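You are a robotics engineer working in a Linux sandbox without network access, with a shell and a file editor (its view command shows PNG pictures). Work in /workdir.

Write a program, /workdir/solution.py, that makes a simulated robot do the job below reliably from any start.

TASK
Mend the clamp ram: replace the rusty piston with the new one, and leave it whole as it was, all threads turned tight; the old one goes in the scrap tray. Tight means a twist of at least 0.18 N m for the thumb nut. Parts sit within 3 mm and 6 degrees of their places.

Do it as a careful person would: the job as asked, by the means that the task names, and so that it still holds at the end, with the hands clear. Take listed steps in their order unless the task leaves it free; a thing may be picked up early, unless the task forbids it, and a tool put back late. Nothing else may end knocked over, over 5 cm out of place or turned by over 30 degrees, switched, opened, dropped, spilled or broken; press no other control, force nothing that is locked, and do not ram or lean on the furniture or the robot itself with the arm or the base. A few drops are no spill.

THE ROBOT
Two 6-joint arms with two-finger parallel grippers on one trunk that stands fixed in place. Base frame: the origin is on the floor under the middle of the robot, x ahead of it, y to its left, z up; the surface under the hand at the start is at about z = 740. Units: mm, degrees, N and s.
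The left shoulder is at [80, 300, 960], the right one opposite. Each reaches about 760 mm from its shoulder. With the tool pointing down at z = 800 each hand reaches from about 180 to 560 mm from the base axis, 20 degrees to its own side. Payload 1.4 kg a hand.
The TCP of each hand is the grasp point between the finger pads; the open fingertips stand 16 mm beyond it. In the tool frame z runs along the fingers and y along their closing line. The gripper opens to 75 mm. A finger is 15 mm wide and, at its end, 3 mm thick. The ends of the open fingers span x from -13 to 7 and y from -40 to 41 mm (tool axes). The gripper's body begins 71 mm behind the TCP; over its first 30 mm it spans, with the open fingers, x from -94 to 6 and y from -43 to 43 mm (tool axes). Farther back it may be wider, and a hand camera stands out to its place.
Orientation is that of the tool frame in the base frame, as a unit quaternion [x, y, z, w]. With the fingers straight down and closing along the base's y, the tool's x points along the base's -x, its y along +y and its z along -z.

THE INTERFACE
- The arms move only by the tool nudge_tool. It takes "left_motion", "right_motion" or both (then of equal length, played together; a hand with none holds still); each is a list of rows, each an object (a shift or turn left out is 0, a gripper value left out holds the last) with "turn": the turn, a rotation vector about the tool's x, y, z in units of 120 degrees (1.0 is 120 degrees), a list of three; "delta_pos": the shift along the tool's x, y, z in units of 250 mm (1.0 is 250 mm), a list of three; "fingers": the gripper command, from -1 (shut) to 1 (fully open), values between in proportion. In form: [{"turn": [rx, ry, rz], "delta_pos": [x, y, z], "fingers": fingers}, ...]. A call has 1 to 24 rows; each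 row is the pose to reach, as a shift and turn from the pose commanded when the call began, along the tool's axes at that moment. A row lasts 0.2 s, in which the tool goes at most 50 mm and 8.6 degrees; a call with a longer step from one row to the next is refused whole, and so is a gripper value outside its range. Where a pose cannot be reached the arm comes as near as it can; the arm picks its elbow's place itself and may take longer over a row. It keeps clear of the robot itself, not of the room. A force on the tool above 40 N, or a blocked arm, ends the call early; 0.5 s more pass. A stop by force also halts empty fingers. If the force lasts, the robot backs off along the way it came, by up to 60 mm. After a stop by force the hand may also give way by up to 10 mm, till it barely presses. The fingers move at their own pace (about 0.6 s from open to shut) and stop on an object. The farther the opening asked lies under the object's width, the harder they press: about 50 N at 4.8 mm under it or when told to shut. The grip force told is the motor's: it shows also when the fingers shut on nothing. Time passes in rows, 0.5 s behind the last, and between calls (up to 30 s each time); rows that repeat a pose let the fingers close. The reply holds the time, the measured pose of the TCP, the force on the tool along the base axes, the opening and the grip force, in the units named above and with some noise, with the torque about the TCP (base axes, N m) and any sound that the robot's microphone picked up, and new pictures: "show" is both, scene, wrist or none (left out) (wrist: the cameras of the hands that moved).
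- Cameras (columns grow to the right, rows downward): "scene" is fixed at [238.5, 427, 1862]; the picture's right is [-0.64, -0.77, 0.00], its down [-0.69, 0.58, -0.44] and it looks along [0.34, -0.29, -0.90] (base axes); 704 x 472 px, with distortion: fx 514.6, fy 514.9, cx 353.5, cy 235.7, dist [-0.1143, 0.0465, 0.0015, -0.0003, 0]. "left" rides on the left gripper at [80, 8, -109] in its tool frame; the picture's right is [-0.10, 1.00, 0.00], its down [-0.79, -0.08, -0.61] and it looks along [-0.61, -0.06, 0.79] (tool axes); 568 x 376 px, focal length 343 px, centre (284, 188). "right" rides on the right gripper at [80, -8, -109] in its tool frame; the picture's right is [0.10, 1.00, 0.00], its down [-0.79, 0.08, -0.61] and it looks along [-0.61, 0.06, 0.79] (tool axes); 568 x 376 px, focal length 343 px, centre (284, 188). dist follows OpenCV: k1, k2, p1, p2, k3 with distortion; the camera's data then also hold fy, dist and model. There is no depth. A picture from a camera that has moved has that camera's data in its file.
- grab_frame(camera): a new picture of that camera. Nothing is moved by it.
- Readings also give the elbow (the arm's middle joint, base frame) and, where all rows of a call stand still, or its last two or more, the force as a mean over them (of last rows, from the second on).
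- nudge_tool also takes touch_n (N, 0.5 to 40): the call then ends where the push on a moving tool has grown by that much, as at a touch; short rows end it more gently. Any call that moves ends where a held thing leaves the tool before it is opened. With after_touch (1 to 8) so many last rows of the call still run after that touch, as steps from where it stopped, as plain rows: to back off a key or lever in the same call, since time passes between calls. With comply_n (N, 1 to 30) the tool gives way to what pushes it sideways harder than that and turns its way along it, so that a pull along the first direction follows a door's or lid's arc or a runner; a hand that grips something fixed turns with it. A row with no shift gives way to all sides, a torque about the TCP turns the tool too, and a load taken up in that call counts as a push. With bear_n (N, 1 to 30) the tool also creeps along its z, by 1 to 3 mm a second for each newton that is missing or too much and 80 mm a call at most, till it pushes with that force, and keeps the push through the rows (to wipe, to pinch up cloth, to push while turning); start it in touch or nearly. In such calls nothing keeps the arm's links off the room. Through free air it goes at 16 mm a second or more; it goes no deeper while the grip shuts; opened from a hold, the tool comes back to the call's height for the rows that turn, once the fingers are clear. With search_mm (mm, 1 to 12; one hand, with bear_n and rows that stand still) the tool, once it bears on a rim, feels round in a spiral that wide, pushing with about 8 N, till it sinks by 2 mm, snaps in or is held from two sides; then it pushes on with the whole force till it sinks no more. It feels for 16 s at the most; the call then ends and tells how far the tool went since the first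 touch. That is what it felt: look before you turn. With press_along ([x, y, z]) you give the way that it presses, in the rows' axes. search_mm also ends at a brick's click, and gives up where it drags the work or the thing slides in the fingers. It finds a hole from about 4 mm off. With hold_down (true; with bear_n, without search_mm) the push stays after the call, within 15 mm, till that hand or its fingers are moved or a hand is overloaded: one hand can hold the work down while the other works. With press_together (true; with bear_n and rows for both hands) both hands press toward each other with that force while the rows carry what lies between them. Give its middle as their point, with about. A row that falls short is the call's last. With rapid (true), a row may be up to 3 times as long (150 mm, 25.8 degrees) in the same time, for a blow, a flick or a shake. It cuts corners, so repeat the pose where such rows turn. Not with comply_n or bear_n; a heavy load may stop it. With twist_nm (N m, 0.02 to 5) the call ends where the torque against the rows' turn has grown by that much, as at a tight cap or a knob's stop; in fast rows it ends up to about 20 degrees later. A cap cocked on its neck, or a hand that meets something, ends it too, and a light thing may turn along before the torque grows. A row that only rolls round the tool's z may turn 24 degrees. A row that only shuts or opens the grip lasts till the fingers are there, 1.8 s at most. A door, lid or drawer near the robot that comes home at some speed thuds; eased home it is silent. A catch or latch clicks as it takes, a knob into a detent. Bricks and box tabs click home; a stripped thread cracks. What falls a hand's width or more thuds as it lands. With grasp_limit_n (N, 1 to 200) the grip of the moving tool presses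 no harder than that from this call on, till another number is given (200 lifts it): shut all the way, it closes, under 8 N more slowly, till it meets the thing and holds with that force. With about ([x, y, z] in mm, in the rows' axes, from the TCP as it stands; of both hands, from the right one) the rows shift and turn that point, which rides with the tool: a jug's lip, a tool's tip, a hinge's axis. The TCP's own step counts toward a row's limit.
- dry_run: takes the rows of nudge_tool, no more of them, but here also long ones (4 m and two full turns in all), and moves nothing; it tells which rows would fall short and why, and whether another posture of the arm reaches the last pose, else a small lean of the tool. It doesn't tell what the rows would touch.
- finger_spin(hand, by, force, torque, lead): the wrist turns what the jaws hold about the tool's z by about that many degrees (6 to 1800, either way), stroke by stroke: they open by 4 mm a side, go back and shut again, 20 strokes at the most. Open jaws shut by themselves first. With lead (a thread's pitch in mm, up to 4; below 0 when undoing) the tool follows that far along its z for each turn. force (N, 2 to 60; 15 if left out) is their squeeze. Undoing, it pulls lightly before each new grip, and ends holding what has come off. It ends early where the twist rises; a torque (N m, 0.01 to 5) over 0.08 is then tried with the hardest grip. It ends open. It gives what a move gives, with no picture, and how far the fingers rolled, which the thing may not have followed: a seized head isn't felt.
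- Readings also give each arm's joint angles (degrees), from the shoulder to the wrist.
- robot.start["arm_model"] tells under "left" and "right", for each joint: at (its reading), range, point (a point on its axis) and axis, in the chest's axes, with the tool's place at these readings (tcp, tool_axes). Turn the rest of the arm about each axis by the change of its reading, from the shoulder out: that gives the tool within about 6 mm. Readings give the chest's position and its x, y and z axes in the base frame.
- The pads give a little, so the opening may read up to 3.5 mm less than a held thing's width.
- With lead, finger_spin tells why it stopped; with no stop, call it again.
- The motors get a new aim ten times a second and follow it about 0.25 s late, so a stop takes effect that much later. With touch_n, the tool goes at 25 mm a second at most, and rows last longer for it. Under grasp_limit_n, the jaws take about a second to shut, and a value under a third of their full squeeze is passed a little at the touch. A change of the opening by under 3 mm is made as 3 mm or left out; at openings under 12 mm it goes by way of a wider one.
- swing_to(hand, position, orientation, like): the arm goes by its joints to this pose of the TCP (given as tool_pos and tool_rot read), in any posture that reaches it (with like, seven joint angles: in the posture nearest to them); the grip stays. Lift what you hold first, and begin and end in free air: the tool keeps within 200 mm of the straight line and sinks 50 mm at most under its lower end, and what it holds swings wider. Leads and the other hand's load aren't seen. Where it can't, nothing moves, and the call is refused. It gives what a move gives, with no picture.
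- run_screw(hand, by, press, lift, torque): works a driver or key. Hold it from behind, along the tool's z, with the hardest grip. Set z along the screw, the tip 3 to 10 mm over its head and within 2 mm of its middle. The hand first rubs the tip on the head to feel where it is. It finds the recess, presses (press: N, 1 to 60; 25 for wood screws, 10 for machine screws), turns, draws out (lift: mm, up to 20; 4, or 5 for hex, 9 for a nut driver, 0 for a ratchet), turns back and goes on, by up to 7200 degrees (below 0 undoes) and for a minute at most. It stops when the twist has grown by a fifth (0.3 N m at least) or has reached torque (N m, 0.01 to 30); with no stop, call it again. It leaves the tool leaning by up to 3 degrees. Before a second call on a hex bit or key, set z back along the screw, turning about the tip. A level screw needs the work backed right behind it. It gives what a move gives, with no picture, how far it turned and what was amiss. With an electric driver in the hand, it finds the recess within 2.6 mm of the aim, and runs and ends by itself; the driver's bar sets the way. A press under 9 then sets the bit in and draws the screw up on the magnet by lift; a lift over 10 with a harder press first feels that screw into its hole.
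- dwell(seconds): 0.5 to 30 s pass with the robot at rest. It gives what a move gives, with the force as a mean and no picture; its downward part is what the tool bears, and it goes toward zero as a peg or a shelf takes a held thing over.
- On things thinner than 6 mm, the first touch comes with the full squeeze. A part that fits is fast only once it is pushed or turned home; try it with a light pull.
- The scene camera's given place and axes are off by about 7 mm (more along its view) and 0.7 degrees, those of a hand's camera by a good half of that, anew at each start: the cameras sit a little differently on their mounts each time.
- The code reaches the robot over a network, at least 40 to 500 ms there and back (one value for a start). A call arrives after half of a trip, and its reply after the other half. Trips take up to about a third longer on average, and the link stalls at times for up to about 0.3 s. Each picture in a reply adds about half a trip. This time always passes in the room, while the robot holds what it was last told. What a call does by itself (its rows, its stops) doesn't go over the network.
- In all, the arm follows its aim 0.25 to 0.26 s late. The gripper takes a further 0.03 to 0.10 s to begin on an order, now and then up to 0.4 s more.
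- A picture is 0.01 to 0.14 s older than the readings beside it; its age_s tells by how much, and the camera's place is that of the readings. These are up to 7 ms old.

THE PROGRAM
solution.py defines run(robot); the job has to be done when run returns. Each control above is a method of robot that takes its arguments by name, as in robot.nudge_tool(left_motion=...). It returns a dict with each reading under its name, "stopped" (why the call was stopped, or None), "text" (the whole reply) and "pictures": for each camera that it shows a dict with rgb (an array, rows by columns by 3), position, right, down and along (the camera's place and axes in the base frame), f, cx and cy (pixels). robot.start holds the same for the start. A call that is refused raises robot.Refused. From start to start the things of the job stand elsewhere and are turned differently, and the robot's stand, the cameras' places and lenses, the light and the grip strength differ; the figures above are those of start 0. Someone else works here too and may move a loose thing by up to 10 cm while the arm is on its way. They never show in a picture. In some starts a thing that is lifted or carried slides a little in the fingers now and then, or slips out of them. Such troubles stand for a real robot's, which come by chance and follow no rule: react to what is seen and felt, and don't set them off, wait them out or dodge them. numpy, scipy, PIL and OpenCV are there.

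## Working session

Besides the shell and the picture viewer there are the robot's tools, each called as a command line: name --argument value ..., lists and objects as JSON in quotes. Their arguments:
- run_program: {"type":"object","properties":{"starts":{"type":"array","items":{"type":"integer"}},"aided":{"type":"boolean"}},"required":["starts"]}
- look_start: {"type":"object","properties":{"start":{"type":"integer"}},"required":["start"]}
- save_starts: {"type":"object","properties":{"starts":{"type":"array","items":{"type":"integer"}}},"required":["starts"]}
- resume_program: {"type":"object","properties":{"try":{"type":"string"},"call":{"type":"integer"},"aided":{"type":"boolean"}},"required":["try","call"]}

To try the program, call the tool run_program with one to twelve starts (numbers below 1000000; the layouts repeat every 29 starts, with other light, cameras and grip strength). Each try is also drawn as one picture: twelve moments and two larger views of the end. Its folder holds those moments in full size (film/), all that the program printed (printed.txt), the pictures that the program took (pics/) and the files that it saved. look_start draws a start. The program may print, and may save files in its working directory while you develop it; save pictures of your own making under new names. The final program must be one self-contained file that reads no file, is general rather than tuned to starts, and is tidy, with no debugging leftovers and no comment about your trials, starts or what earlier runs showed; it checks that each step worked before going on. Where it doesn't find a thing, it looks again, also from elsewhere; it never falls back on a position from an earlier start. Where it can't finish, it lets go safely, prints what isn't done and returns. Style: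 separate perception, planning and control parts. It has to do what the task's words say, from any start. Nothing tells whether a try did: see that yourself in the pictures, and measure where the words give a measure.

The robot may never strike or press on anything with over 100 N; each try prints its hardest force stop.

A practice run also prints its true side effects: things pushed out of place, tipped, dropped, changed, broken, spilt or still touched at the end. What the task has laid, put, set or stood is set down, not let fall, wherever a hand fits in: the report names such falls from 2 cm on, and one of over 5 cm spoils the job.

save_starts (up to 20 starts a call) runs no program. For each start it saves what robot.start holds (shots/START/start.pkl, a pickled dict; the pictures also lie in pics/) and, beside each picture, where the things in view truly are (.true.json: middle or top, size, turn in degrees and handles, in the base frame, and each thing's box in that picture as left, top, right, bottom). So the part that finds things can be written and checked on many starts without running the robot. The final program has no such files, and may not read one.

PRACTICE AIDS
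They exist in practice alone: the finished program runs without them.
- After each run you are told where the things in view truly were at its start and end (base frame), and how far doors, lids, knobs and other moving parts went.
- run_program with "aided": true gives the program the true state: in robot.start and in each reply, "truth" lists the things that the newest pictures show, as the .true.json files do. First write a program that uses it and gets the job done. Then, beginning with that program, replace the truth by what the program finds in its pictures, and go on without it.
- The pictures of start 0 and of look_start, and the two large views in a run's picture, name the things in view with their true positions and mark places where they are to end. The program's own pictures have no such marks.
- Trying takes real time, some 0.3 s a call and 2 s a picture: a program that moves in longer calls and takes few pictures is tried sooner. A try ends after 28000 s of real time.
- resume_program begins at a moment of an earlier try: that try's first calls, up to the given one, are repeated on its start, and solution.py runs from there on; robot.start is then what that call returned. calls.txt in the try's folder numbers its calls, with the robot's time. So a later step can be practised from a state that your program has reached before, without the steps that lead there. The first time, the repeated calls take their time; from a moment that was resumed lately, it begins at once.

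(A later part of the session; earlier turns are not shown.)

```bash
cd /workdir/dev; cat d_plan.py
```

```text
# ======================================================================================================
# Planning
# ======================================================================================================

JOINTS = [0, 1, 3, 4, 5, 6]
JERK = np.array([0.07, 0.1, 0.17, 0.17, 0.15, 0.15])
SAFE_LEVEL = PISTON_HEIGHT + 20


class Kinematics:
    """The arm as its motors read it, in the base frame."""

    def __init__(self, start, hand):
        model, chest = start["arm_model"][hand], pose(np.array(start["chest axes"]).T, start["chest position"])
        self.rest = np.array(model["at"])[JOINTS]
        self.low, self.high = np.array(model["range"])[JOINTS].T
        self.low[2] += 25
        self.points = apply(chest, np.array(model["point"])[JOINTS])
        axes = np.array(model["axis"])[JOINTS] @ chest[:3, :3].T
        self.axes = axes / np.linalg.norm(axes, axis=1)[:, None]
        self.tool = chest @ pose(Rotation.from_matrix(np.array(model["tool_axes"]).T).as_matrix(), model["tcp"])

    def chain(self, q):
        """Tool pose, and its change (mm and degrees) for each degree of each joint."""
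        R, p, points, axes = np.eye(3), np.zeros(3), np.empty((6, 3)), np.empty((6, 3))
        for i in range(6):
            points[i], axes[i] = R @ self.points[i] + p, R @ self.axes[i]
            R = R @ turn(self.axes[i] * (q[i] - self.rest[i]))
            p = points[i] - R @ self.points[i]
        T = pose(R, p) @ self.tool
        return T, np.vstack([np.radians(np.cross(axes, T[:3, 3] - points)).T, axes.T])

    def forward(self, q):
        return self.chain(q)[0]

    def refine(self, q, T):
        """The joint angles that agree best with rounded readings of them and of the tool's pose."""
        now, J = self.chain(q)
        return q + np.linalg.solve(J.T @ J + np.eye(6), J.T @ difference(T, now))

    def guess(self, T):
        """Joint angles of the usual elbow-up posture, roughly."""
        reach = T[:3, 3] - 200 * T[:3, 2] - 44 * T[:3, 0] - self.points[0]
        bearing = np.degrees(np.arctan2(reach[1], reach[0]))
        q = self.rest.copy()
        q[0] = bearing * self.axes[0, 2]
        q[5] = np.clip(wrap(heading_of(T[:, 1:]) - 90 - bearing) * self.axes[5, 2], -110, 110)
        return q

    def solve(self, T, q=None, offsets=0.0):
        """Joint readings for a tool pose, and what is left of the error."""
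        q, weight, last = np.array(self.guess(T) if q is None else q, float), np.array([1, 1, 1, 3.5, 3.5, 3.5]), np.inf
        for _ in range(40):
            now, J = self.chain(q + offsets)
            error, J = difference(T, now) * weight, J * weight[:, None]
            if length(error) < 0.01 or abs(last - length(error)) < 0.002:
                break
            last = length(error)
            step = np.linalg.solve(J.T @ J + 0.02 * np.eye(6), J.T @ error)
            q = np.clip(q + step * min(1, 25 / np.abs(step).max()), self.low, self.high)
        return q, length(error)


class Calibration:
    """The arm as it truly stands in the ram's frame, kept by a Kalman filter over sightings of the ram.

    Its state: the joints' offsets, the base's pose, the joints' play, and an error of the last sighting's
    surroundings that fades with distance. `slack` tells on which side of its play each joint lies.
    """

    LOCAL = np.array([0.5, 0.5, 0.5, 0.15, 0.15, 0.15])
    SIGMA = np.r_[2, 2, 2, 3, 3, 3, 30, 30, 15, 1, 1, 5, np.full(6, 0.05), LOCAL]

    def __init__(self, kinematics, base):
        self.kinematics, self.nominal, self.slack = kinematics, base, np.zeros(6)
        self.x = np.r_[np.zeros(12), 0.12, 0.04, 0.02, 0.05, 0.06, 0.06, np.zeros(6)]
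        self.covariance, self.seen_at, self.sightings = np.diag(self.SIGMA ** 2), base, 0

    @property
    def base(self):
        return twist_pose(self.x[6:12]) @ self.nominal

    def follow(self, q, path):
        """Take in that the motors went from `q` through these postures."""
        for step in np.diff([q] + list(path), axis=0):
            self.slack = np.clip(self.slack + step / 0.12, -1, 1)

    def jolt(self):
        """Allow for the ram having shifted in its nest."""
        self.covariance[[6, 7, 11], [6, 7, 11]] += np.array([0.7, 0.7, 0.5]) ** 2

    def nearness(self, T):
        apart = difference(T, self.seen_at)
        return np.exp(-(length(apart[:3]) / 150) ** 2 - (length(apart[3:]) / 60) ** 2)

    def plain(self, q, x):
        return twist_pose(x[6:12]) @ self.nominal @ self.kinematics.forward(q + x[:6] - x[12:18] * self.slack)

    def forward(self, q):
        T = self.plain(q, self.x)
        return moved(T, self.x[18:] * self.nearness(T))

    def add(self, q, tool, covariance):
        """Take in that the tool was seen at `tool` while the joints read `q`."""
        keep = np.r_[np.ones(18), np.full(6, 0.9 * self.nearness(tool))]
        prior = self.x = self.x * keep
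        P = self.covariance * np.outer(keep, keep) + np.diag((1 - keep ** 2) * self.SIGMA ** 2)
        for _ in range(3):
            now = moved(self.plain(q, self.x), self.x[18:])
            H = np.array([difference(moved(self.plain(q, x), x[18:]), now) for x in self.x + np.eye(24) / 100]).T * 100
            gain = P @ H.T @ np.linalg.inv(H @ P @ H.T + covariance + np.diag((self.LOCAL / 4) ** 2))
            self.x = prior + gain @ (difference(tool, now) + H @ (self.x - prior))
        self.covariance, self.seen_at, self.sightings = P - gain @ H @ P, tool, self.sightings + 1

    def solve(self, T, q=None):
        """Joint readings that put the tool at T, and their margin to the limits (below 0: out of reach)."""
        goal = inverse(self.base) @ moved(T, -self.x[18:] * self.nearness(T))
        q, error = self.kinematics.solve(goal, q, self.x[:6] - self.x[12:18] * self.slack)
        margin = np.minimum(q - self.kinematics.low, self.kinematics.high - q).min()
        return q, (margin if error < 0.3 else -error)


@functools.lru_cache(None)
def hand_points(opening):
    """Points on the hand's surface, in the tool frame."""
    points = []
    for z in np.r_[np.arange(16, -33, -4), -40, -48, -56, -64]:
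        back = np.interp(z, np.r_[-70, FINGER[:8:-1, 2]], np.r_[-80, FINGER[:8:-1, 0]])
        thickness = np.interp(z, FINGER[:8, 2], FINGER[:8, 1])
        for x in np.linspace(back, 6, int((6 - back) / (5 if z > -33 else 12)) + 2):
            points += [(x, side * (opening / 2 + y), z) for side in (1, -1) for y in (0, thickness)]
    for low, high in (((-94, -55, -101), (6, 55, -71)), ((-80, -35, -240), (-8, 35, -101)),
                      ((52, -32, -136), (106, 32, -90)), ((6, -15, -150), (52, 15, -115))):
        grid = np.meshgrid(*[np.linspace(a, b, int((b - a) / 22) + 2) for a, b in zip(low, high)])
        points += list(np.stack(grid, -1).reshape(-1, 3))
    return np.array(points, float)


def clearance(points, bodies):
    """Least distance of points from the board and from the bodies."""
    least = points[:, 2].min()
    for solids, T in bodies:
        local = apply(inverse(T), points)
        local = local[np.linalg.norm(local - [0, 0, 50], axis=1) < 135 + min(least, 60)]
        if len(local):
            least = min([least] + [solid.distance(local).min() for solid in solids])
    return least


def holds(part, lean, grip_height, pinch=PINCH):
    """The ways to hold a part with the fingers leaning so far from its axis: its poses in the tool frame."""
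    return [inverse(pose(R, grip_height * UP - R @ pinch))
            for R in (hand_axes(heading, lean) for heading in ((90,) if part.is_round else (90, -90)))]


def room_for(part):
    return min(FULL_OPENING, part.width + 22)


def best_stance(model, part, hold, place, rise, bodies, any_turn=False, step=15):
    """The easiest tool pose that has a held part at `place` and can lift it by `rise`: (cost, pose), or None."""
    options = []
    for spin in range(0, 360, step) if part.is_round or any_turn else (0,):
        tool = place @ pose(turn([0, 0, spin])) @ inverse(hold)
        if tool[2, 2] > 0 or abs(tool[2, 1]) > 0.06 + abs(hold[1, 2]):
            continue
        q, margin = model.solve(tool)
        if margin > 2:
            margin = min(margin, model.solve(shifted(tool, (rise + part.sag) * UP), q)[1])
        if margin > 2:
            options.append((12 / min(margin, 12) + abs(q[5]) / 90 + abs(q[4] - 90) / 60, tool))
    best = None
    for cost, tool in sorted(options, key=lambda option: option[0]):
        if best is not None and best[0] < cost + 1:
            break
        points = apply(tool, hand_points(room_for(part)))
        gap = min(clearance(points + height * UP, bodies) for height in (0, 20, 45))
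        body = clearance(points[hand_points(room_for(part))[:, 2] < -35], bodies)
        cost += 8 / min(gap, 8) + 3 * (1 - min(body, 30) / 30) if gap > 1.5 and body > 8 else np.inf
        if cost < (np.inf if best is None else best[0]):
            best = cost, tool
    return best


def best_grasp(models, scene, part, goal=None, rise=0.0):
    """Hand, hold and tool pose to take an upright part with, such that it can also be put at `goal`; or None."""
    bodies, best = scene.bodies(but=part), None
    for lean in (0, 8, 16, 24, 32, 40, 50, 60):
        if best is not None and best[0] < 5 + lean / 8:
            break
        for (hand, model), hold in itertools.product(models.items(), holds(part, lean, part.grips[0])):
            take = best_stance(model, part, hold, part.pose, part.guided * part.seated + 25, bodies)
            put = take and (best_stance(model, part, hold, goal, rise, bodies) if goal is not None else take)
            if put and (best is None or take[0] + put[0] + lean / 8 < best[0]):
                best = take[0] + put[0] + lean / 8, hand, hold, take[1]
    return best and best[1:]


def righting_grasp(models, scene, part):
    """Hand, hold and tool pose to take a fallen part with, the fingers as nearly along its axis as they can be."""
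    bodies = scene.bodies(but=part)
    for gain, shallow in itertools.product((38, 30, 22, 14, 6, -4, -14), (0, 2.5, 5)):
        options = []
        for (hand, model), sign in itertools.product(models.items(), (1, -1)):
            pinch = PINCH + shallow * np.array([0.5, 0, 1])
            hold = holds(part, sign * (tilt_of(part.pose) - gain), part.grips[1], pinch)[0]
            take = best_stance(model, part, hold, part.pose, 50, bodies, step=5)
            if take:
                options.append((take[0], hand, hold, take[1]))
        if options:
            return min(options, key=lambda option: option[0])[1:]
    return None


def parking_places(model, scene, part, hold, toward):
    """Free spots on the board for a held part, upright or else as nearly so as it can be: its poses, the best first."""
    taken, shoulder = scene.bodies(but=part), apply(model.base, model.kinematics.points[0])
    x, y = np.meshgrid(*[np.arange(-half + 40, half - 39, 20) for half in BOARD.half[:2]])
    spots = np.c_[x.ravel(), y.ravel(), 0 * x.ravel()] + BOARD.centre * [1, 1, 0]
    room, inside = np.full(len(spots), np.inf), (BOARD.half - np.abs(spots - BOARD.centre))[:, :2].min(1)
    for solids, T in taken:
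        for solid in solids:
            local = apply(inverse(T), spots) * [1, 1, 0] + solid.centre * UP
            room = np.minimum(room, solid.distance(local) - min(0.3 * (solid.centre[2] + solid.half[2]), 25))
    room -= part.radius
    reach = np.linalg.norm((spots - shoulder)[:, :2], axis=1)
    cost = np.maximum(0, 35 - room) * 2 + np.maximum(0, np.abs(reach - 320) - 50) / 3 + np.maximum(0, 80 - inside) * 0.7
    order = [i for i in np.argsort(cost + np.hypot(*spots.T[:2]) / 8 + spots[:, :2] @ toward / -1000) if room[i] > 12]
    along = -hold[2, :3]
    for tilt in np.arange(0, np.degrees(np.arccos(along[2])) + 1, 8):
        rest = pose(turn(tilt * np.cross(along, UP) / (length(along[:2]) + 1e-9)))
        rest[2, 3] -= apply(rest, part.outline)[:, 2].min()
        upright_hold = hold @ inverse(rest)
        if apply(inverse(upright_hold), hand_points(room_for(part)))[:, 2].min() > 1.5:
            for i in order[:120:2]:
                stance = best_stance(model, part, upright_hold, pose(p=spots[i]), 60, taken, any_turn=True)
                if stance:
                    yield stance[1] @ hold


def best_strokes(models, scene, nut):
    """Hand and tool poses for the longest stroke round a nut, anticlockwise; or None."""
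    bodies, best = scene.bodies(but=nut), None
    for lean in (16, 8, 0, 24):
        hold = holds(nut, lean, nut.grips[0])[0]
        for hand, model in models.items():
            run, last = [], None
            for spin in range(0, 720, 10):
                if spin < 360:
                    tool = nut.seat @ pose(turn([0, 0, spin])) @ inverse(hold)
                    q, margin = model.solve(tool)
                    usable = margin > 3 and clearance(apply(tool, hand_points(nut.width + 11)), bodies) > 2
                    run.append((usable, q, tool))
            count = 0
            for i in range(72):
                usable, q, tool = run[i % 36]
                count = (count + 1 if last is not None and np.abs(q - last).max() < 30 else 1) if usable else 0
                last = q
                merit = count - lean / 6
                if count > 4 and (best is None or merit > best[0]):
                    best = merit, hand, [run[k % 36][2] for k in range(i + 1 - count, i + 1)]
    return best and best[1:]


def viewpoint(model, target, distance, swing=0.0):
    """A posture from which the hand's camera looks at `target` from about that distance."""
    away = target[:2] - apply(model.base, model.kinematics.points[0])[:2]
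    bearing = np.degrees(np.arctan2(away[1], away[0]))
    for lean in (0, 10, 20, 30, 40, 50):
        R = hand_axes(bearing + swing, lean)
        tool = pose(R, target - R @ (np.array([80, 0, -109]) + distance * np.array([-0.5, 0, 0.866])))
        q, margin = model.solve(tool)
        if margin > 3:
            break
    return tool


def sideline(model, target, side, other):
    """A tool pose from which the camera sees `target` from its arm's side, clear of the `other` hand's points."""
    for distance, swing, lean in itertools.product((370, 410, 450, 500), (90, 75, 60), (25, 35, 45)):
        R = hand_axes(heading_of(model.base) - side * swing, lean)
        tool = pose(R, target - R @ (np.array([80, 0, -109]) + distance * np.array([-0.5, 0, 0.866])))
        points = apply(tool, hand_points(75))
        if points[:, 2].min() > SAFE_LEVEL and cdist(points, other).min() > 55 and model.solve(tool)[1] > 3:
            return tool
    return None


def straight(model, q, goal):
    """Postures on the straight way from a posture to a tool pose."""
    start, path = model.forward(q), []
    way = difference(goal, start)
    count = int(max(length(way[:3]) / 12, length(way[3:]) / 5)) + 1
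    for i in range(1, count + 1):
        q = model.solve(moved(start, way * i / count), q)[0]
        path.append(q)
    return path


def gentlest_step(J, miss):
    """A joint step that takes up a small miss with few joints, since each joint that moves does so with a jerk."""
    options = []
    for used in itertools.product((0, 1), repeat=6):
        A = J * used
        step = np.linalg.solve(A.T @ A + 0.02 * np.eye(6), A.T @ miss)
        options.append((length(miss - A @ step) ** 2 + length(A * JERK) ** 2 if any(used) else np.inf, step))
    return min(options, key=lambda option: option[0])[1]


def wiggle(model, q, goal, centre, radius, swing):
    """Postures that carry a held part once round a small circle and swing it about its upright, back to `goal`."""
    path = []
    for t in np.linspace(0, 1, 13)[1:]:
        size, angle = min(1, 6 * t, 8 * (1 - t)), 2 * np.pi * 1.25 * t + 5 * radius
        x = size * np.array([radius * np.cos(angle), radius * np.sin(angle), 0, 0, 0, swing * np.sin(4 * np.pi * t)])
        q = model.solve(moved(pose(p=centre), x) @ pose(p=-centre) @ goal, q)[0]
        path.append(q)
    return path


def route(model, q, goal, points, bodies):
    """Postures that lead up, across at a safe height, and down to `goal`. `points` outline the hand and its load."""
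    start, end = model.forward(q), model.solve(goal)[0]
    for level in np.arange(SAFE_LEVEL, SAFE_LEVEL + 161, 20):
        up, down = (straight(model, posture, shifted(T, UP * max(0, level - apply(T, points)[:, 2].min())))
                    for posture, T in ((q, start), (end, goal)))
        count = int(np.abs(down[-1] - up[-1]).max() / 3) + 2
        across = list(np.linspace(up[-1], down[-1], count)[1:])
        outlines = (apply(model.forward(posture), points) for posture in across[::2])
        if all(p[:, 2].min() > SAFE_LEVEL - 8 and clearance(p, bodies) > 14 for p in outlines):
            break
    return up + across + down[-2::-1] + [end]
```

```bash
cd /workdir/dev; cat e_arm.py; cat dbg.py x0.py x1.py x5.py mk.sh
```

```text
# ======================================================================================================
# Control
# ======================================================================================================


class Setback(Exception):
    """A step did not work; the job looks again and goes on from what it finds."""


class Arm:
    """One arm, moved in the ram's frame.

    The joints are soft and have friction. So the posture commanded (`aim`) leads the one wanted (`want`) by DRAG,
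    to the `side` on which each joint last moved, and a part is pressed by wanting it beyond what it touches.
    """

    DRAG = np.array([0.2, 0.5, 0.25, 0.25, 0.25, 0.2])

    def __init__(self, robot, hand):
        self.robot, self.hand = robot, hand
        self.kinematics = Kinematics(robot.start, hand)
        self.model = Calibration(self.kinematics, pose(p=-BOARD_LEVEL * UP))
        self.mount, self.part, self.hold, self.doubt, self.limit = MOUNT[hand], None, None, None, FULL_SQUEEZE
        self.take(robot.start)
        self.aim, self.want, self.side = self.q, self.q, np.zeros(6)

    def take(self, reply):
        """Keep the readings of a reply."""
        name, self.reply = self.hand + "_", reply
        read = pose(Rotation.from_quat(reply[name + "tool_rot"]).as_matrix(), reply[name + "tool_pos"])
        self.q = self.kinematics.refine(np.array(reply[name + "joint angles"])[JOINTS], read)
        self.opening, self.squeeze = reply[name + "grip_width"], reply[name + "grip_force"]
        self.force = self.model.base[:3, :3] @ reply[name + "contact_force"]
        self.torque = self.model.base[:3, :3] @ reply[name + "torque"]

    @property
    def tool(self):
        return self.model.forward(self.q)

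    @property
    def load(self):
        """Where the held part is."""
        return self.tool @ self.hold

    @property
    def level(self):
        """How high the held part is over its seat."""
        return self.load[2, 3] - self.part.seat[2, 3]

    @property
    def lag(self):
        """How far the tool is from where it is wanted."""
        return difference(self.tool, self.model.forward(self.want))

    def send(self, aims, opening=None, **options):
        """Command joint postures, a row each."""
        start, rows = inverse(self.kinematics.forward(self.aim)), []
        for aim in aims:
            step = start @ self.kinematics.forward(aim)
            rows.append({"turn": (turn_vector(step[:3, :3]) / 120).tolist(), "delta_pos": (step[:3, 3] / 250).tolist()})
            if opening is not None:
                rows[-1]["fingers"] = float(np.clip(2 * opening / FULL_OPENING - 1, -1, 1))
        try:
            self.take(self.robot.nudge_tool(**{self.hand + "_motion": rows}, **options))
            stop = self.reply["stopped"]
        except self.robot.Refused as refusal:
            stop = str(refusal)
        self.aim = aims[-1]
        dbg_call(self, 'nudge', options, opening, len(rows))  # DBG
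        if stop:
            self.aim, self.want, self.side = self.q, self.q, np.zeros(6)
        left_tool = "left the tool" in (stop or "")
        if self.part and (self.opening < 4 or left_tool):
            part, self.part = self.part, None
            part.pose = self.load
            part.lose()
            raise Setback(f"the {part.name} slipped out of the fingers")
        if stop and not left_tool:
            raise Setback(f"the {self.hand} arm was stopped ({stop})")

    def play(self, postures, opening=None, free=True, **options):
        """Take the joints through these postures, a row each.

        What is left over after a `free` move is put down to sag, and the next move starts from where the arm is.
        """
        for first in range(0, len(postures), 24):
            aims, before = [], self.q
            for q in postures[first:first + 24]:
                self.side = self.side + (np.sign(q - self.want) - self.side) * ramp(np.abs(q - self.want), 0.01, 0.1)
                self.want = q
                aims.append(q + self.DRAG * self.side)
            self.send(aims, opening, **options)
            self.model.follow(before, np.array(postures[first:first + 24]) + self.q - self.want)
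        if free:
            self.accept()

    def accept(self):
        """Take the present posture as the one that was meant."""
        self.side = np.clip(self.side + np.clip((self.want - self.q) / 2, -0.1, 0.1) / self.DRAG, -1.5, 1.5)
        self.want, self.aim = self.q, self.q + self.DRAG * self.side

    def relax(self):
        """Take back the push on what the tool touches."""
        self.want = self.q
        self.send(np.linspace(self.aim, self.q + self.DRAG * self.side, 3)[1:])

    def spaced(self, path, pace, sweep=6.0):
        """Postures along a path of postures, at most `pace` mm and `sweep` degrees a row, easing in and out."""
        path = np.array([self.want] + list(path))
        poses = [self.kinematics.forward(q) for q in path]
        steps = [difference(b, a) for a, b in zip(poses, poses[1:])]
        cost = np.array([max(length(s[:3]) / pace, length(s[3:]) / sweep, np.abs(d).max() / (sweep + 1), 1e-3)
                         for s, d in zip(steps, np.diff(path, axis=0))])
        marks = np.r_[0, np.cumsum(cost)]
        count = int(np.ceil(marks[-1])) + (2 if marks[-1] > 1.5 else 0)
        speeds = np.minimum(1, np.minimum(np.arange(1, count + 1), np.arange(count, 0, -1)) / 3)
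        at = np.cumsum(speeds) / speeds.sum() * marks[-1]
        return list(np.array([np.interp(at, marks, joint) for joint in path.T]).T)

    def go(self, goal, opening=None, pace=20, free=True):
        """Move the tool straight to a pose."""
        self.play(self.spaced(straight(self.model, self.want, goal), pace), opening, free)

    def rise(self, height, pace=10, free=True):
        self.go(shifted(self.model.forward(self.want), height * UP), pace=pace, free=free)

    def steer(self, place, height, pace):
        """Want the held part `height` above `place`, making up for how far it has drifted off that upright."""
        goal = moved(self.model.forward(self.want) @ self.hold, 0.8 * difference(place, self.load))
        goal[2, 3] = place[2, 3] + height
        self.go(goal @ inverse(self.hold), pace=pace, free=False)

    def grip(self, opening, squeeze=FULL_SQUEEZE):
        options = {} if squeeze == self.limit else {"grasp_limit_n": squeeze}
        self.limit = squeeze
        self.play([self.want] * (2 if squeeze == FULL_SQUEEZE else 6), opening, free=False, **options)

    def check_grip(self, part):
        if not 0.7 * part.width < self.opening < part.width + 3:
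            raise Setback(f"the fingers missed the {part.name}")

    def tool_for(self, place):
        """The tool pose that has the held part at `place`; a round part keeps its present turn."""
        return pose(nearest_axes(place, self.load[:3, :3], self.part.is_round), place[:3, 3]) @ inverse(self.hold)

    def wiggle(self, radius, swing):
        goal = self.model.forward(self.want)
        self.play(wiggle(self.model, self.want, goal, self.load[:3, 3], radius, swing), free=False)

    def sweep(self, tools, level, opening):
        """Open or shut the fingers, then turn the hand quickly through the tool poses, raised by `level`."""
        path = [self.want]
        for tool in tools:
            path.append(self.model.solve(shifted(tool, level * UP), path[-1])[0])
        self.play([path[1]] * 2 + path[3:-1:2] + [path[-1]] * (1 + (opening == 0)), opening, free=False, rapid=True)
        if opening:
            if length(self.lag[:3]) > 9:
                raise Setback("the fingers met something")
            self.accept()

    def settle(self, goal, point, slack, tries=6):
        """Work the joints through their friction till the tool's `point` is where `goal` has it.

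        `slack` is what may be left sideways, in height, in tilt and in heading.
        """
        at, weight, pushed = pose(p=point), 1 / np.array(slack)[[0, 0, 1, 2, 2, 3]], np.zeros(3)
        for attempt in range(tries + 1):
            miss = difference(goal @ at, self.tool @ at)
            dbg('      settle', miss)  # DBG
            pushed += miss[:3] * (attempt > 0)
            miss *= weight
            if max(length(miss[:2]), abs(miss[2]), length(miss[3:5]), abs(miss[5])) < 1:
                return True
            if attempt == tries or length(pushed) > 18:
                return False
            J = np.array([difference(self.model.forward(q) @ at, self.tool @ at) for q in self.q + np.eye(6)]).T
            self.play(self.spaced([self.want + gentlest_step(J * weight[:, None], miss)], 10))

    def picture(self):
        picture = Picture(self.robot.grab_frame(camera=self.hand)["pictures"][self.hand])
        self.q = picture.q = self.kinematics.solve(picture.told_pose @ inverse(MOUNT[self.hand]), self.q)[0]
        picture.hide_hand(self.mount, self.opening)
        picture.camera = self.tool @ self.mount
        dbg_picture(self, picture)  # DBG
        return picture


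import pickle,os,sys,time
np.set_printoptions(suppress=True,linewidth=220,precision=2)
DBG={'calls':0,'pics':[],'verbose':1,'truth':None}
def dbg(*a):
    print(*[round(float(x),2) if isinstance(x,(float,np.floating)) else x for x in a])
def dbg_call(arm,what,options,opening,n):
    r=arm.reply
    DBG.setdefault('log',[]).append((DBG['calls'],arm.hand,arm.want,arm.side,arm.q,r['stopped'],options,n,arm.force,arm.torque,arm.opening,arm.model.slack))
    extra={k:v for k,v in r.items() if not(k.startswith(('left_','right_','chest','stopped in')) or k in('text','pictures','truth','time','stopped') or 'allow' in k)}
    if DBG['verbose'] or r['stopped'] or extra:
        dbg(f"[{DBG['calls']}]",r['time'],arm.hand[0],what,n,options or '',np.ravel(opening)[-1] if opening is not None else '','p',np.round(arm.tool[:3,3],1),'F',np.round(arm.force,1),'Tz',arm.torque[2],'w',arm.opening,arm.squeeze,(r['stopped'] or '')[:90],extra or '')
def dbg_picture(arm,p):
    p.n=DBG['calls'];DBG['pics'].append({'n':p.n,'hand':arm.hand,'opening':arm.opening,'mount':arm.mount,'camera':p.camera,'q':p.q,'fits':[],'truth':DBG['truth']})
def dbg_fit(name,p,fit,targets):
    if DBG['pics']: DBG['pics'][-1]['fits'].append((name,[([(s.is_round,s.centre,s.half,s.colour,s.blind) for s in so],fit.correction@T) for so,T in targets],fit.share,fit.found))
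    dbg(f"[{DBG['calls']}]   fit",name,fit.share,fit.found,np.sqrt(np.diag(fit.covariance)))
class Spy:
    def __init__(s,r): s.r=r;s.start=r.start;s.Refused=r.Refused
    def __getattr__(s,n):
        f=getattr(s.r,n)
        def g(**k):
            o=f(**k)
            if n!='dry_run': DBG['calls']+=1
            if 'truth' in o: DBG['truth']=o['truth']
            return o
        return g
def dbg_save():
    pickle.dump(DBG['pics'],open('pics.pkl','wb'));pickle.dump(DBG.get('log'),open('log.pkl','wb'))
def truth(name):
    return [(np.array(t['centre']),t['yaw'],t['tilt']) for t in DBG['truth'] if t['name']==name]
class _P(pickle.Pickler):
    def persistent_id(s,o):
        if isinstance(o,Spy): return 'robot'
        if isinstance(o,type) and globals().get(o.__name__) is o and o.__module__==Spy.__module__: return 'c:'+o.__name__
        if isinstance(o,list):
            for k in('BARREL','HEAD','NUT','PAD','OLD_PISTON','NEW_PISTON','TRAY'):
                if globals().get(k) is o: return 'c:'+k
def dbg_checkpoint(name,state):
    _P(open(f'ck_{name}.pkl','wb')).dump((DBG['calls'],DBG['truth'],state));print('CHECKPOINT',name,'call',DBG['calls'])
def dbg_restore(robot,run,name):
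    import glob
    class U(pickle.Unpickler):
        def persistent_load(s,p): return robot if p=='robot' else globals()[p[2:]]
    DBG['calls'],DBG['truth'],state=U(open(glob.glob(f'/workdir/runs/{run}*/ck_{name}.pkl')[0],'rb')).load();return state
def dbg_true(job,part):
    if not DBG['truth'] or part.pose is None: return
    B=DBG.setdefault('c',truth('ram barrel')[0][0]*[1,1,0]+752*UP if truth('ram barrel') else None)
    if B is None: del DBG['c'];return
    mine=apply(part.pose,[0,0,part.height/2]);T=truth(part.name.replace('left ','').replace('right ',''))
    if T:
        t=min(T,key=lambda t:length(t[0]-B-mine));dbg('      true',part.name,t[0]-B,t[1],t[2],'mine',np.round(mine,1),heading_of(part.pose),tilt_of(part.pose))
def run(robot):
    robot=Spy(robot);DBG['truth']=robot.start.get('truth')
    try: exp(robot)
    finally: dbg_save()
def exp(robot):
    Job(robot).do()
def drop(job,part,tilt,height,at=(60,220)):
    job.locate(part);arm=job.pick(part)
    free=next(parking_places(arm.model,job.scene,part,arm.hold,(0,0)))
    tool=free@inverse(arm.hold);P=apply(tool,PINCH)
    for t in (tilt,tilt*.8,tilt*.6):
        T=shifted(pose(p=P)@pose(turn(tool[:3,1]*-t))@pose(p=-P)@tool,height*UP)
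        if arm.model.solve(T)[1]>2 and apply(T,hand_points(50))[:,2].min()>5: break
    job.travel(arm,T);dbg('DROP',part.name,t,arm.load[:3,3])
    part.pose=arm.load;arm.part=None;arm.grip(60);part.lose();job.robot.dwell(seconds=2)
def exp(robot):
    job=Job(robot);S=job.scene;P=functools.partial
    def up(part):
        arm,_=job.fetch(part,part.seat,20);job.park(part)
    steps=[s[1] for s in job.steps()[:4]]+[P(job.fit,S.pad),P(job.take_off,S.pad),P(drop,job,S.new,40,25),P(job.locate,S.new),
        P(drop,job,S.pad,60,50),P(job.fit,S.pad),lambda:(job.locate(S.new),[job.park(S.new) for _ in range(4) if not S.new.upright])]
    for i,s in enumerate(steps):
        ok=job.attempt(s);dbg('DONE',i,ok,job.arms['left'].reply['time']);dbg_checkpoint(str(i),job)
        if not ok and i!=4: break
    job.make_room()
cat a_geom.py b_model.py c_see.py d_plan.py e_arm.py f_job.py dbg.py "$@" > ../solution.py
```

```bash
cd /workdir/dev; sed -n 1,300p f_job.py
```

```text
class Rig:
    """Both arms with their cameras: getting about, and keeping the scene up to date."""

    def __init__(self, robot):
        self.robot, self.scene = robot, Scene()
        self.arms = {hand: Arm(robot, hand) for hand in ("left", "right")}
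        self.in_the_way = set(self.arms)
        for arm in self.arms.values():
            picture = Picture(robot.start["pictures"][arm.hand])
            mount, fit = find_mount(picture, arm.mount, arm.opening)
            arm.mount = mount if fit.share > 0.4 else arm.mount

    @property
    def models(self):
        return {hand: arm.model for hand, arm in self.arms.items()}

    def holder(self, part):
        return next((arm for arm in self.arms.values() if arm.part is part), None)

    def jolt(self):
        for model in self.models.values():
            model.jolt()

    # ---- getting about ----

    def travel(self, arm, goal, opening=None):
        points = hand_points(round(max(arm.opening, opening or 0)))
        if arm.part:
            points = np.vstack([points, apply(arm.hold, arm.part.outline)])
        bodies = self.scene.bodies(but=arm.part) if arm.model.sightings else []
        arm.play(arm.spaced(route(arm.model, arm.want, goal, points, bodies), 25 if arm.part else 35), opening)

    def make_room(self, hand=None):
        """Send the arms to their sides, all but the one of this hand."""
        for other in sorted(self.in_the_way - {hand}, key=lambda name: self.arms[name].part is not None):
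            arm, side = self.arms[other], 1 if other == "left" else -1
            place = (310, 370 * side, 1070 if arm.part else 1010)
            self.travel(arm, arm.model.base @ pose(hand_axes(15 * side, 10), place))
            self.in_the_way.discard(other)

    def use(self, hand):
        """Make room for one arm to work, and return it."""
        self.make_room(hand)
        self.in_the_way.add(hand)
        return self.arms[hand]

    def watchers(self, arm):
        """Bring the other hand's camera, if there is room, to where it sees the top of the ram from the side."""
        other = self.arms["left" if arm.hand == "right" else "right"]
        points = np.vstack([apply(arm.tool, hand_points(75)) + height * UP for height in (-80, -40, 0)])
        tool = sideline(other.model, 130 * UP, 1 if other.hand == "left" else -1, points)
        if tool is None:
            return []
        self.in_the_way.add(other.hand)
        self.travel(other, tool)
        return [other]

    def hover(self, arm, tool, opening):
        """Go to a pose over the ram, and make sure that the ram is where it is thought to be."""
        self.travel(arm, tool, opening)
        if not self.look(arm).sighted:
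            self.check_ram(arm)
            self.travel(arm, tool, opening)

    # ---- looking ----

    def look(self, arm):
        """Take a picture; calibrate by the ram where it shows, and measure what the hands hold."""
        picture = arm.picture()
        holders = [holder for holder in self.arms.values() if holder.part]
        for holder in holders:
            holder.part.pose = holder.load
        fit = fit_camera(picture, self.scene.ram(), self.scene.loose(), arm.mount, arm.model.sightings < 2)
        if fit:
            dbg('   sight', arm.hand, difference(picture.camera @ inverse(arm.mount), arm.tool))  # DBG
            arm.model.add(picture.q, picture.camera @ inverse(arm.mount), fit.covariance)
            picture.sighted = True
        for holder in holders:
            if holder is arm:
                picture.camera = arm.tool @ arm.mount
            if holder is arm or fit:
                self.measure_hold(holder, picture, [] if holder is arm else finger_bodies(holder.tool, holder.opening))
        return picture

    def measure_hold(self, arm, picture, fingers):
        tool, part = arm.tool, arm.part
        others, frame = self.scene.bodies(but=part) + fingers, tool @ pose(p=PINCH)
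        doubt = arm.doubt + np.diag(np.square([0.5, 0.3, 0.5, 0.2, 0.4, 0.2]))
        found, fit = fit_part(picture, part, arm.load, others, frame, doubt)
        if fit.share < 0.62:
            for slide in SLIDES:
                guess = frame @ twist_pose(slide) @ inverse(frame) @ arm.load
                other = fit_part(picture, part, guess, others, frame, [4, 0.7, 4, 1, 6, 1], (12, 8, 5, 3, 2, 2))
                if other[1].found > 1.1 * fit.found + 3:
                    found, fit = other
        dbg('   hold change', difference(found, arm.load))  # DBG
        if fit.share > 0.45:
            arm.hold, arm.doubt = inverse(tool) @ found, fit.covariance
        part.pose = arm.load
        dbg_true(self, part)  # DBG

    def overview(self, bodies):
        """Where the scene camera shows these bodies, in the base frame."""
        self.make_room()
        picture = Picture(self.robot.grab_frame(camera="scene")["pictures"]["scene"])
        picture.camera = picture.told_pose
        return [T for _, T in candidates(picture, bodies, (100, -600, 900, 700, BOARD_LEVEL), range(-90, 90, 10), 4)]

    def find_ram(self):
        for place in self.overview(self.scene.ram())[:3]:
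            dbg('ram', place[:3, 3], heading_of(place))  # DBG
            for arm in self.arms.values():
                arm.model = Calibration(arm.kinematics, inverse(place))
            try:
                for hand in ("right", "left"):
                    self.calibrate(self.use(hand))
                return
            except Setback:
                self.make_room()
        raise Setback("the ram was not found")

    def calibrate(self, arm):
        for swing, distance in ((0, 340), (35, 300), (-35, 300), (0, 420), (60, 360)):
            if arm.model.sightings < 3:
                self.travel(arm, viewpoint(arm.model, 80 * UP, distance, swing))
                self.look(arm)
        if arm.model.sightings < 2:
            raise Setback(f"the {arm.hand} camera does not see the ram")

    def check_ram(self, arm):
        for swing in (0, 35):
            self.travel(arm, viewpoint(arm.model, 80 * UP, 340, swing))
            picture = self.look(arm)
            if picture.sighted:
                return picture
        self.find_ram()
        raise Setback("the ram had moved")

    def find_tray(self):
        places = self.overview([([TRAY_SHAPE], np.eye(4))])
        if not places:
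            raise Setback("the scrap tray was not found")
        self.scene.tray = self.arms["left"].model.nominal @ places[0]
        dbg('tray', self.scene.tray[:3, 3])  # DBG

    def survey(self, place, distance, swing=0):
        """A picture of a place on the board, taken by the nearer hand."""
        arm = self.use("left" if place[1] > -80 else "right")
        self.travel(arm, viewpoint(arm.model, np.r_[place[:2], 0], distance, swing))
        return self.look(arm)

    def rust_in_tray(self):
        floor = np.mgrid[-45:46:5, -75:76:5, 15:16].reshape(3, -1).T
        picture = self.survey(self.scene.tray[:3, 3], 380)
        share = colour_share(picture, apply(self.scene.tray, floor), self.scene.ram(), ("rust",)) or 0
        dbg('   rust share', share)  # DBG
        return share > 0.04

    def spot(self, picture, part):
        """Correct the pose of a loose part if it is seen about where it should be; else it counts as lost."""
        found = fit_nearby(picture, part, part.pose, self.scene.bodies(but=part))
        if found is None:
            part.lose()
            return False
        part.pose = found
        dbg_true(self, part)  # DBG
        return True

    def locate(self, part):
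        """Look for a part whose place is not known: on the ram, where it was last, then all over the board."""
        if part.pose is not None:
            return
        views = [(place, 400) for place in ((60, 250), (120, 60), (60, 380), (60, -150), (-20, 100), (60, -330))]
        if part.last_seen is not None:
            views = [(part.last_seen, 360, swing) for swing in (0, 50)] + views
            if length((part.last_seen - part.seat[:3, 3])[:2]) < 30:
                level = self.level_of(self.check_ram(self.use("left")), part, np.arange(0, part.guided + 3, 5))
                if level is not None:
                    return part.sit(level)
        for view in views:
            part.pose = search(self.survey(*view), part, self.scene.bodies())
            if part.pose is not None:
                dbg_true(self, part)  # DBG
                return
        raise Setback(f"the {part.name} was not found")

    def level_of(self, picture, part, levels):
        level = fit_level(picture, part, levels, self.scene.bodies(but=part))
        dbg('   LEVEL', part.name, level)  # DBG
        dbg_true(self, part)  # DBG
        return level


class Fitter(Rig):
    """Takes parts, puts them down, fits them to the ram and turns its nuts."""

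    # ---- taking and putting ----

    def reach_down(self, arm, goal):
        """Lower the open hand from straight above to `goal`."""
        arm.settle(pose(goal[:3, :3], np.r_[goal[:2, 3], arm.tool[2, 3]]), PINCH, (2.5, 8, 2, 3), 3)
        arm.go(goal, pace=8, free=False)
        if arm.lag[2] > 8:
            raise Setback("the fingers met something")
        arm.accept()

    def pick(self, part, goal=None, rise=0.0):
        """Take a part, if it can be such that it can be put at `goal` from `rise` above; returns the arm."""
        def sighted():
            picture = self.look(arm)
            if not part.seated and not self.spot(picture, part):
                raise Setback(f"the {part.name} is not where it was")
            return pose(nearest_axes(part.pose, axes, part.is_round), part.pose[:3, 3]) @ inverse(hold)

        if self.holder(part):
            return self.use(self.holder(part).hand)
        if part.upright:
            plan = best_grasp(self.models, self.scene, part, goal, rise) or best_grasp(self.models, self.scene, part)
        else:
            plan = righting_grasp(self.models, self.scene, part)
        if not plan:
            raise Setback(f"no hand can get at the {part.name}")
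        arm, hold, tool = self.use(plan[0]), *plan[1:]
        axes, above = (tool @ hold)[:3, :3], (part.top - apply(tool, PINCH)[2] + 25) * UP
        dbg('PICK', part.name, arm.hand, heading_of(tool[:, 1:]) - 90, 180 - tilt_of(tool), 'tilt', tilt_of(part.pose))  # DBG
        if part.seated:
            self.hover(arm, shifted(tool, above), room_for(part))
        else:
            self.travel(arm, viewpoint(arm.model, apply(part.pose, part.height / 3 * UP), 260 + part.height / 2))
            self.travel(arm, shifted(sighted(), above), room_for(part))
            tool = sighted()
        self.reach_down(arm, tool)
        tool = sighted()
        arm.settle(tool, PINCH, (1.5, 2, 1.2, 1.5), 4)
        arm.hold = inverse(arm.tool) @ tool @ hold
        arm.hold[1, 3] = hold[1, 3]
        arm.doubt = np.diag(np.square([2, 0.5, 2, 0.7, 1.5, 1]))
        arm.grip(0, part.squeeze)
        self.jolt()
        arm.check_grip(part)
        guided, was = (part.guided - part.level) * part.seated, (part.pose, part.seated)
        arm.part, part.seated = part, False
        if not self.lift(arm, guided):
            arm.part, (part.pose, part.seated) = None, was
            raise Setback(f"the {part.name} does not come off")
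        self.look(arm)
        return arm

    def fetch(self, part, goal, rise):
        """Take a part, first standing it up if it has fallen; returns the arm and the tool pose to put it at `goal`."""
        for _ in range(6):
            self.locate(part)
            if part.upright:
                arm = self.pick(part, goal, rise)
                stance = best_stance(arm.model, part, arm.hold, goal, rise - 5, self.scene.bodies(but=part))
                if stance:
                    return arm, stance[1]
            self.park(part, goal[:2, 3])
        raise Setback(f"the {part.name} cannot be brought to its place")

    def lift(self, arm, guided):
        """Draw the held part up in stages, off what guides it. Returns whether it came; if not, it is put back."""
        place, sag = arm.load, arm.part.sag
        for height in np.linspace(14, max(guided + 10, 14), int(guided / 25 + 1.9)):
            arm.steer(place, height + sag, 6)
            for radius in (1, 2):
                if arm.lag[2] < -8 - sag:
                    arm.wiggle(radius, radius / 2)
            dbg('   lift lag', arm.lag, 'drift', difference(arm.load, place))  # DBG
            if arm.lag[2] < -8 - sag:
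                arm.steer(place, 0, 6)
                return False
        arm.accept()
        return True

    def lower(self, arm, place, depth):
        """Press the held part toward `depth` under `place`; returns how far above `place` it comes to rest."""
        arm.go(shifted(arm.tool_for(place), -depth * UP), pace=4, free=False)
        dbg('   lower', difference(arm.load, place)[:5], 'lag', arm.lag[:3])  # DBG
        return arm.load[2, 3] - place[2, 3]

    def release(self, arm):
        arm.relax()
        part, arm.part = arm.part, None
        part.pose = pose(turn([0, 0, heading_of(arm.load)]), arm.load[:3, 3])
        arm.grip(room_for(part))
        arm.rise(part.top - apply(arm.tool, PINCH)[2] + 35)

    def ground(self, arm, place, height, colours):
        """Hold the part so high over `place`; returns how much of the ground round there has these colours."""
        self.travel(arm, shifted(place @ inverse(arm.hold), height * UP))
        picture = self.look(arm)
        points = place[:3, 3] + drum(min(arm.part.radius + 8, 40), 0, 0, "none").edges(UP, 5)[0]
        share = colour_share(picture, points, self.scene.ram() + [arm.part.body], colours)
        dbg('   ground', share)  # DBG
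        return share

    def set_down(self, arm, place):
        part = arm.part
        arm.settle(shifted(arm.tool_for(place), 18 * UP), arm.hold[:3, 3], (3, 4, 1.2, 3), 4)
```

```bash
cd /workdir/dev; sed -n 300,560p f_job.py
```

```text
        arm.settle(shifted(arm.tool_for(place), 18 * UP), arm.hold[:3, 3], (3, 4, 1.2, 3), 4)
        for depth in (10, 18, 26):
            rest = self.lower(arm, place, depth)
            if rest > 9:
                raise Setback(f"the {part.name} met something")
            if rest + depth > 6:
                break
        self.release(arm)
        if tilt_of(place) > 5:
            part.lose()
        else:
            self.spot(self.look(arm), part)

    def park(self, part, toward=(0, 0)):
        """Put a part on a free spot of the board, on its way toward a place."""
        arm = self.pick(part)
        for place in itertools.islice(parking_places(arm.model, self.scene, part, arm.hold, toward), 0, 20, 2):
            dbg('PARK', place[:3, 3], tilt_of(place))  # DBG
            if (self.ground(arm, place, 30, ("red", "brass", "blue", "rust")) or 0) < 0.15:
                self.set_down(arm, place)
                return self.locate(part)
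        raise Setback(f"there is no room for the {part.name}")

    def scrap(self, part):
        if self.scene.tray is None:
            self.find_tray()
        if part.pose is None and self.rust_in_tray():
            return
        arm, tool = self.fetch(part, shifted(self.scene.tray, TRAY_FLOOR * UP), 65)
        place = tool @ arm.hold
        share = self.ground(arm, place, 55, ("yellow",))
        if share is not None and share < 0.6:
            self.scene.tray = None
            raise Setback("the scrap tray is not where it was")
        self.set_down(arm, place)
        if part.pose is None:
            raise Setback(f"the {part.name} is not seen standing in the tray")

    # ---- fitting ----

    def align(self, arm, eyes, level):
        """Hold the part still at that height over its seat."""
        for height, slack in ((level + 3, (2, 3, 1, 1)), (level, (0.8, 2, 0.7, 0.6))):
            for eye in eyes:
                self.look(eye)
            arm.settle(arm.tool_for(shifted(arm.part.seat, height * UP)), arm.hold[:3, 3], slack)

    def work_in(self, arm, level, depth, wanted):
        """Press the held part to `depth` under `level`, and wiggle it till it has come under `wanted`."""
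        place = arm.tool_for(shifted(arm.part.seat, level * UP)) @ arm.hold
        self.lower(arm, place, depth)
        for radius in (1, 1.6, 2.2):
            if arm.level >= wanted:
                arm.steer(place, -depth, 4)
                arm.wiggle(radius, 0 if arm.part.is_round else radius)
                dbg('   wiggle', radius, difference(arm.load, place)[:5])  # DBG
        return arm.level < wanted

    def descend(self, arm, level):
        """Let the held part down what guides it in stages; returns whether it came to about that level."""
        return all(self.work_in(arm, stage, 0, stage + 9) for stage in np.arange(level, arm.level - 15, 22)[::-1])

    def enter(self, arm, eyes, rim):
        """Work the held part past a rim at that level, aiming anew where it catches; returns whether it went."""
        for _ in range(3):
            self.align(arm, eyes, rim + 6)
            if self.work_in(arm, rim, 11, rim - 4.5):
                return True
            dbg('MISFIT', arm.part.name, rim)  # DBG
            arm.relax()
            eyes += self.watchers(arm) if len(eyes) == 1 else []
        return False

    def insert(self, arm, eyes, rest):
        """Take the held part from over the ram down to the level `rest`; returns whether it got there."""
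        if not self.enter(arm, eyes, arm.part.guided):
            return False
        studs = STUD_TOP - BARREL_TOP
        if arm.part is self.scene.head and not (self.descend(arm, studs + 9) and self.enter(arm, eyes, studs)):
            return False
        return self.descend(arm, rest + 12) and any(self.work_in(arm, rest, depth, rest + 2) for depth in (10, 20, 35))

    def fit(self, part):
        """Put a part on the ram; a nut is left lying on its thread."""
        rest = THREAD_LENGTH if part in self.scene.nuts else 0
        self.locate(part)
        if part.seated and part.level < rest + 2:
            return
        arm, tool = self.fetch(part, part.seat, part.guided + 20)
        self.travel(arm, shifted(tool, (part.guided + 20) * UP))
        eyes = [arm] + (self.watchers(arm) if part.guided > 30 else [])
        if not self.insert(arm, eyes, rest):
            arm.relax()
            if self.lift(arm, max(part.guided - arm.level, 0)):
                self.park(part)
            raise Setback(f"the {part.name} did not go in")
        self.release(arm)
        self.jolt()
        part.sit(rest)
        level = self.level_of(self.look(eyes[-1]), part, (rest,))
        if level is None or abs(level - rest) > 2:
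            part.lose()
            raise Setback(f"the {part.name} is not seen in its place")

    # ---- turning the nuts ----

    def reach_nut(self, nut, way):
        """Put open fingers round a nut; returns the arm and the tool poses of a stroke (`way` 1 undoes it)."""
        plan = best_strokes(self.models, self.scene, nut)
        if not plan:
            raise Setback(f"no hand can turn the {nut.name}")
        arm, tools = self.use(plan[0]), plan[1][::way]
        middle, level = len(tools) // 2, nut.level
        self.hover(arm, shifted(tools[middle], (level + 30) * UP), nut.width + 14)
        self.reach_down(arm, shifted(tools[middle], level * UP))
        self.look(arm)
        arm.settle(shifted(tools[middle], level * UP), PINCH, (1.5, 2, 1.2, 3), 4)
        arm.sweep(tools[middle::-1], level, nut.width + 11)
        return arm, tools

    def stroke(self, arm, nut, tools, way):
        """Grip the nut, turn it through the tool poses, let go and turn back."""
        rise = way * PITCH * (len(tools) - 1) / 36
        level = np.clip(nut.level + rise / 2, 0, THREAD_LENGTH) - (way < 0)
        arm.sweep(tools, level, 0)
        arm.check_grip(nut)
        nut.sit(nut.level + rise)
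        arm.sweep(tools[::-1], level, nut.width + 11)

    def unscrew(self, nut):
        arm, tools = self.reach_nut(nut, 1)
        nut.sit(min(nut.level, THREAD_LENGTH - 0.8))
        while nut.level < THREAD_LENGTH + 0.4:
            self.stroke(arm, nut, tools, 1)
        nut.sit(THREAD_LENGTH)
        self.jolt()

    def run_down(self, nut):
        """Turn a nut down till it just meets the head; one nut drawn tight alone would tip the head."""
        arm, tools = self.reach_nut(nut, -1)
        for _ in range(22):
            steps = int((nut.level - 0.2) / PITCH * 36)
            if steps < 7:
                return
            self.stroke(arm, nut, tools[:steps + 1], -1)
            if 0.5 < nut.level < 3:
                level = self.level_of(self.look(arm), nut, np.arange(nut.level, THREAD_LENGTH + 1, 2))
                if level is not None:
                    nut.sit(level)
        raise Setback(f"the {nut.name} does not go down its thread")

    def tighten(self, nut):
        """Turn a nut in small steps till the wrist feels it tight; returns how far the hand turned."""
        arm, tools = self.reach_nut(nut, -1)
        twists, total = [], 0
        for _ in range(4):
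            arm.grip(0)
            arm.check_grip(nut)
            start, angle = inverse(nut.seat) @ arm.tool, 0
            while angle < 10 * len(tools) - 25 and not is_tight(twists):
                angle += 12 if not twists or max(twists[-3:]) < 0.2 else 6
                arm.go(nut.seat @ pose(turn([0, 0, -angle])) @ start, free=False)
                twists.append(arm.torque[2])
            total += angle
            dbg('   twists', total, np.array(twists))  # DBG
            arm.relax()
            self.jolt()
            if is_tight(twists):
                arm.grip(nut.width + 11)
                nut.sit()
                return total
            arm.sweep(tools[angle // 10::-1], -0.5, nut.width + 11)
        raise Setback(f"the {nut.name} does not get tight")


def is_tight(twists):
    """Whether these twists (N m, as read, with the wrist's friction in them) show a tight nut."""
    twists = np.array(twists)
    return (twists > 0.55).any() or (twists > 0.43).sum() >= 2 or (twists > 0.34).sum() >= 10


class Job(Fitter):
    """The steps of the repair, each tried again after a setback."""

    ATTEMPTS = 7

    def steps(self):
        scene = self.scene
        steps = [("find the ram", self.find_ram), ("find the scrap tray", self.find_tray),
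                 ("find the new piston", functools.partial(self.locate, scene.new))]
        steps += [(f"take off the {part.name}", functools.partial(self.take_off, part))
                  for part in (scene.pad, *scene.nuts, scene.head)]
        steps += [("put the rusty piston in the scrap tray", functools.partial(self.scrap, scene.old))]
        steps += [(f"fit the {part.name}", functools.partial(self.fit, part)) for part in (scene.new, scene.head)]
        for nut in scene.nuts:
            steps += [(f"fit the {nut.name}", functools.partial(self.fit, nut)),
                      (f"run down the {nut.name}", functools.partial(self.run_down, nut))]
        return steps + [("tighten the thumb nuts", self.tighten_nuts),
                        ("fit the rubber pad", functools.partial(self.fit, scene.pad)),
                        ("check the ram", self.inspect)]

    def take_off(self, part):
        self.locate(part)
        if part.seated and part in self.scene.nuts:
            self.unscrew(part)
        if self.holder(part) or length(part.pose[:2, 3]) < 100:
            self.park(part)

    def tighten_nuts(self):
        """Tighten the nuts by turns, till one is found still tight."""
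        for count, nut in enumerate(self.scene.nuts[::-1] * 3):
            if self.tighten(nut) < 60 and count >= 2:
                return

    def inspect(self):
        unseen = [self.scene.head, *self.scene.nuts, self.scene.pad]
        for hand, swing in (("left", 0), ("left", 50), ("right", 0)):
            if unseen:
                arm = self.use(hand)
                self.travel(arm, viewpoint(arm.model, 110 * UP, 320, swing))
                picture = self.look(arm)
                levels = [self.level_of(picture, part, (0,)) for part in unseen]
                unseen = [part for part, level in zip(unseen, levels) if level is None or abs(level) > 2.5]
        if unseen:
            raise Setback(f"the {unseen[0].name} is not seen in its place")

    def recover(self):
        """Take the push off the arms, and let go of what is not carried."""
        for hand in self.in_the_way:
            arm = self.arms[hand]
            arm.relax()
            if not arm.part and arm.squeeze > 5:
                arm.grip(arm.opening + 14)

    def attempt(self, step):
        for count in range(self.ATTEMPTS):
            try:
                if count:
                    self.recover()
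                step()
                return True
            except Setback as setback:
                print("Setback:", setback)
        return False

    def put_away(self):
        for arm in self.arms.values():
            if arm.part:
                self.park(arm.part)
        self.make_room()

    def do(self):
        steps = self.steps()
        while steps and self.attempt(steps[0][1]):
            dbg('DONE', steps[0][0], self.arms['left'].reply['time'], self.arms['right'].reply['time'])  # DBG
            steps.pop(0)
            dbg_checkpoint(str(len(steps)), self)  # DBG
        self.attempt(lambda: (self.recover(), self.put_away()))
        print("Not done: " + "; ".join(name for name, _ in steps) if steps else "The ram is mended.")
```

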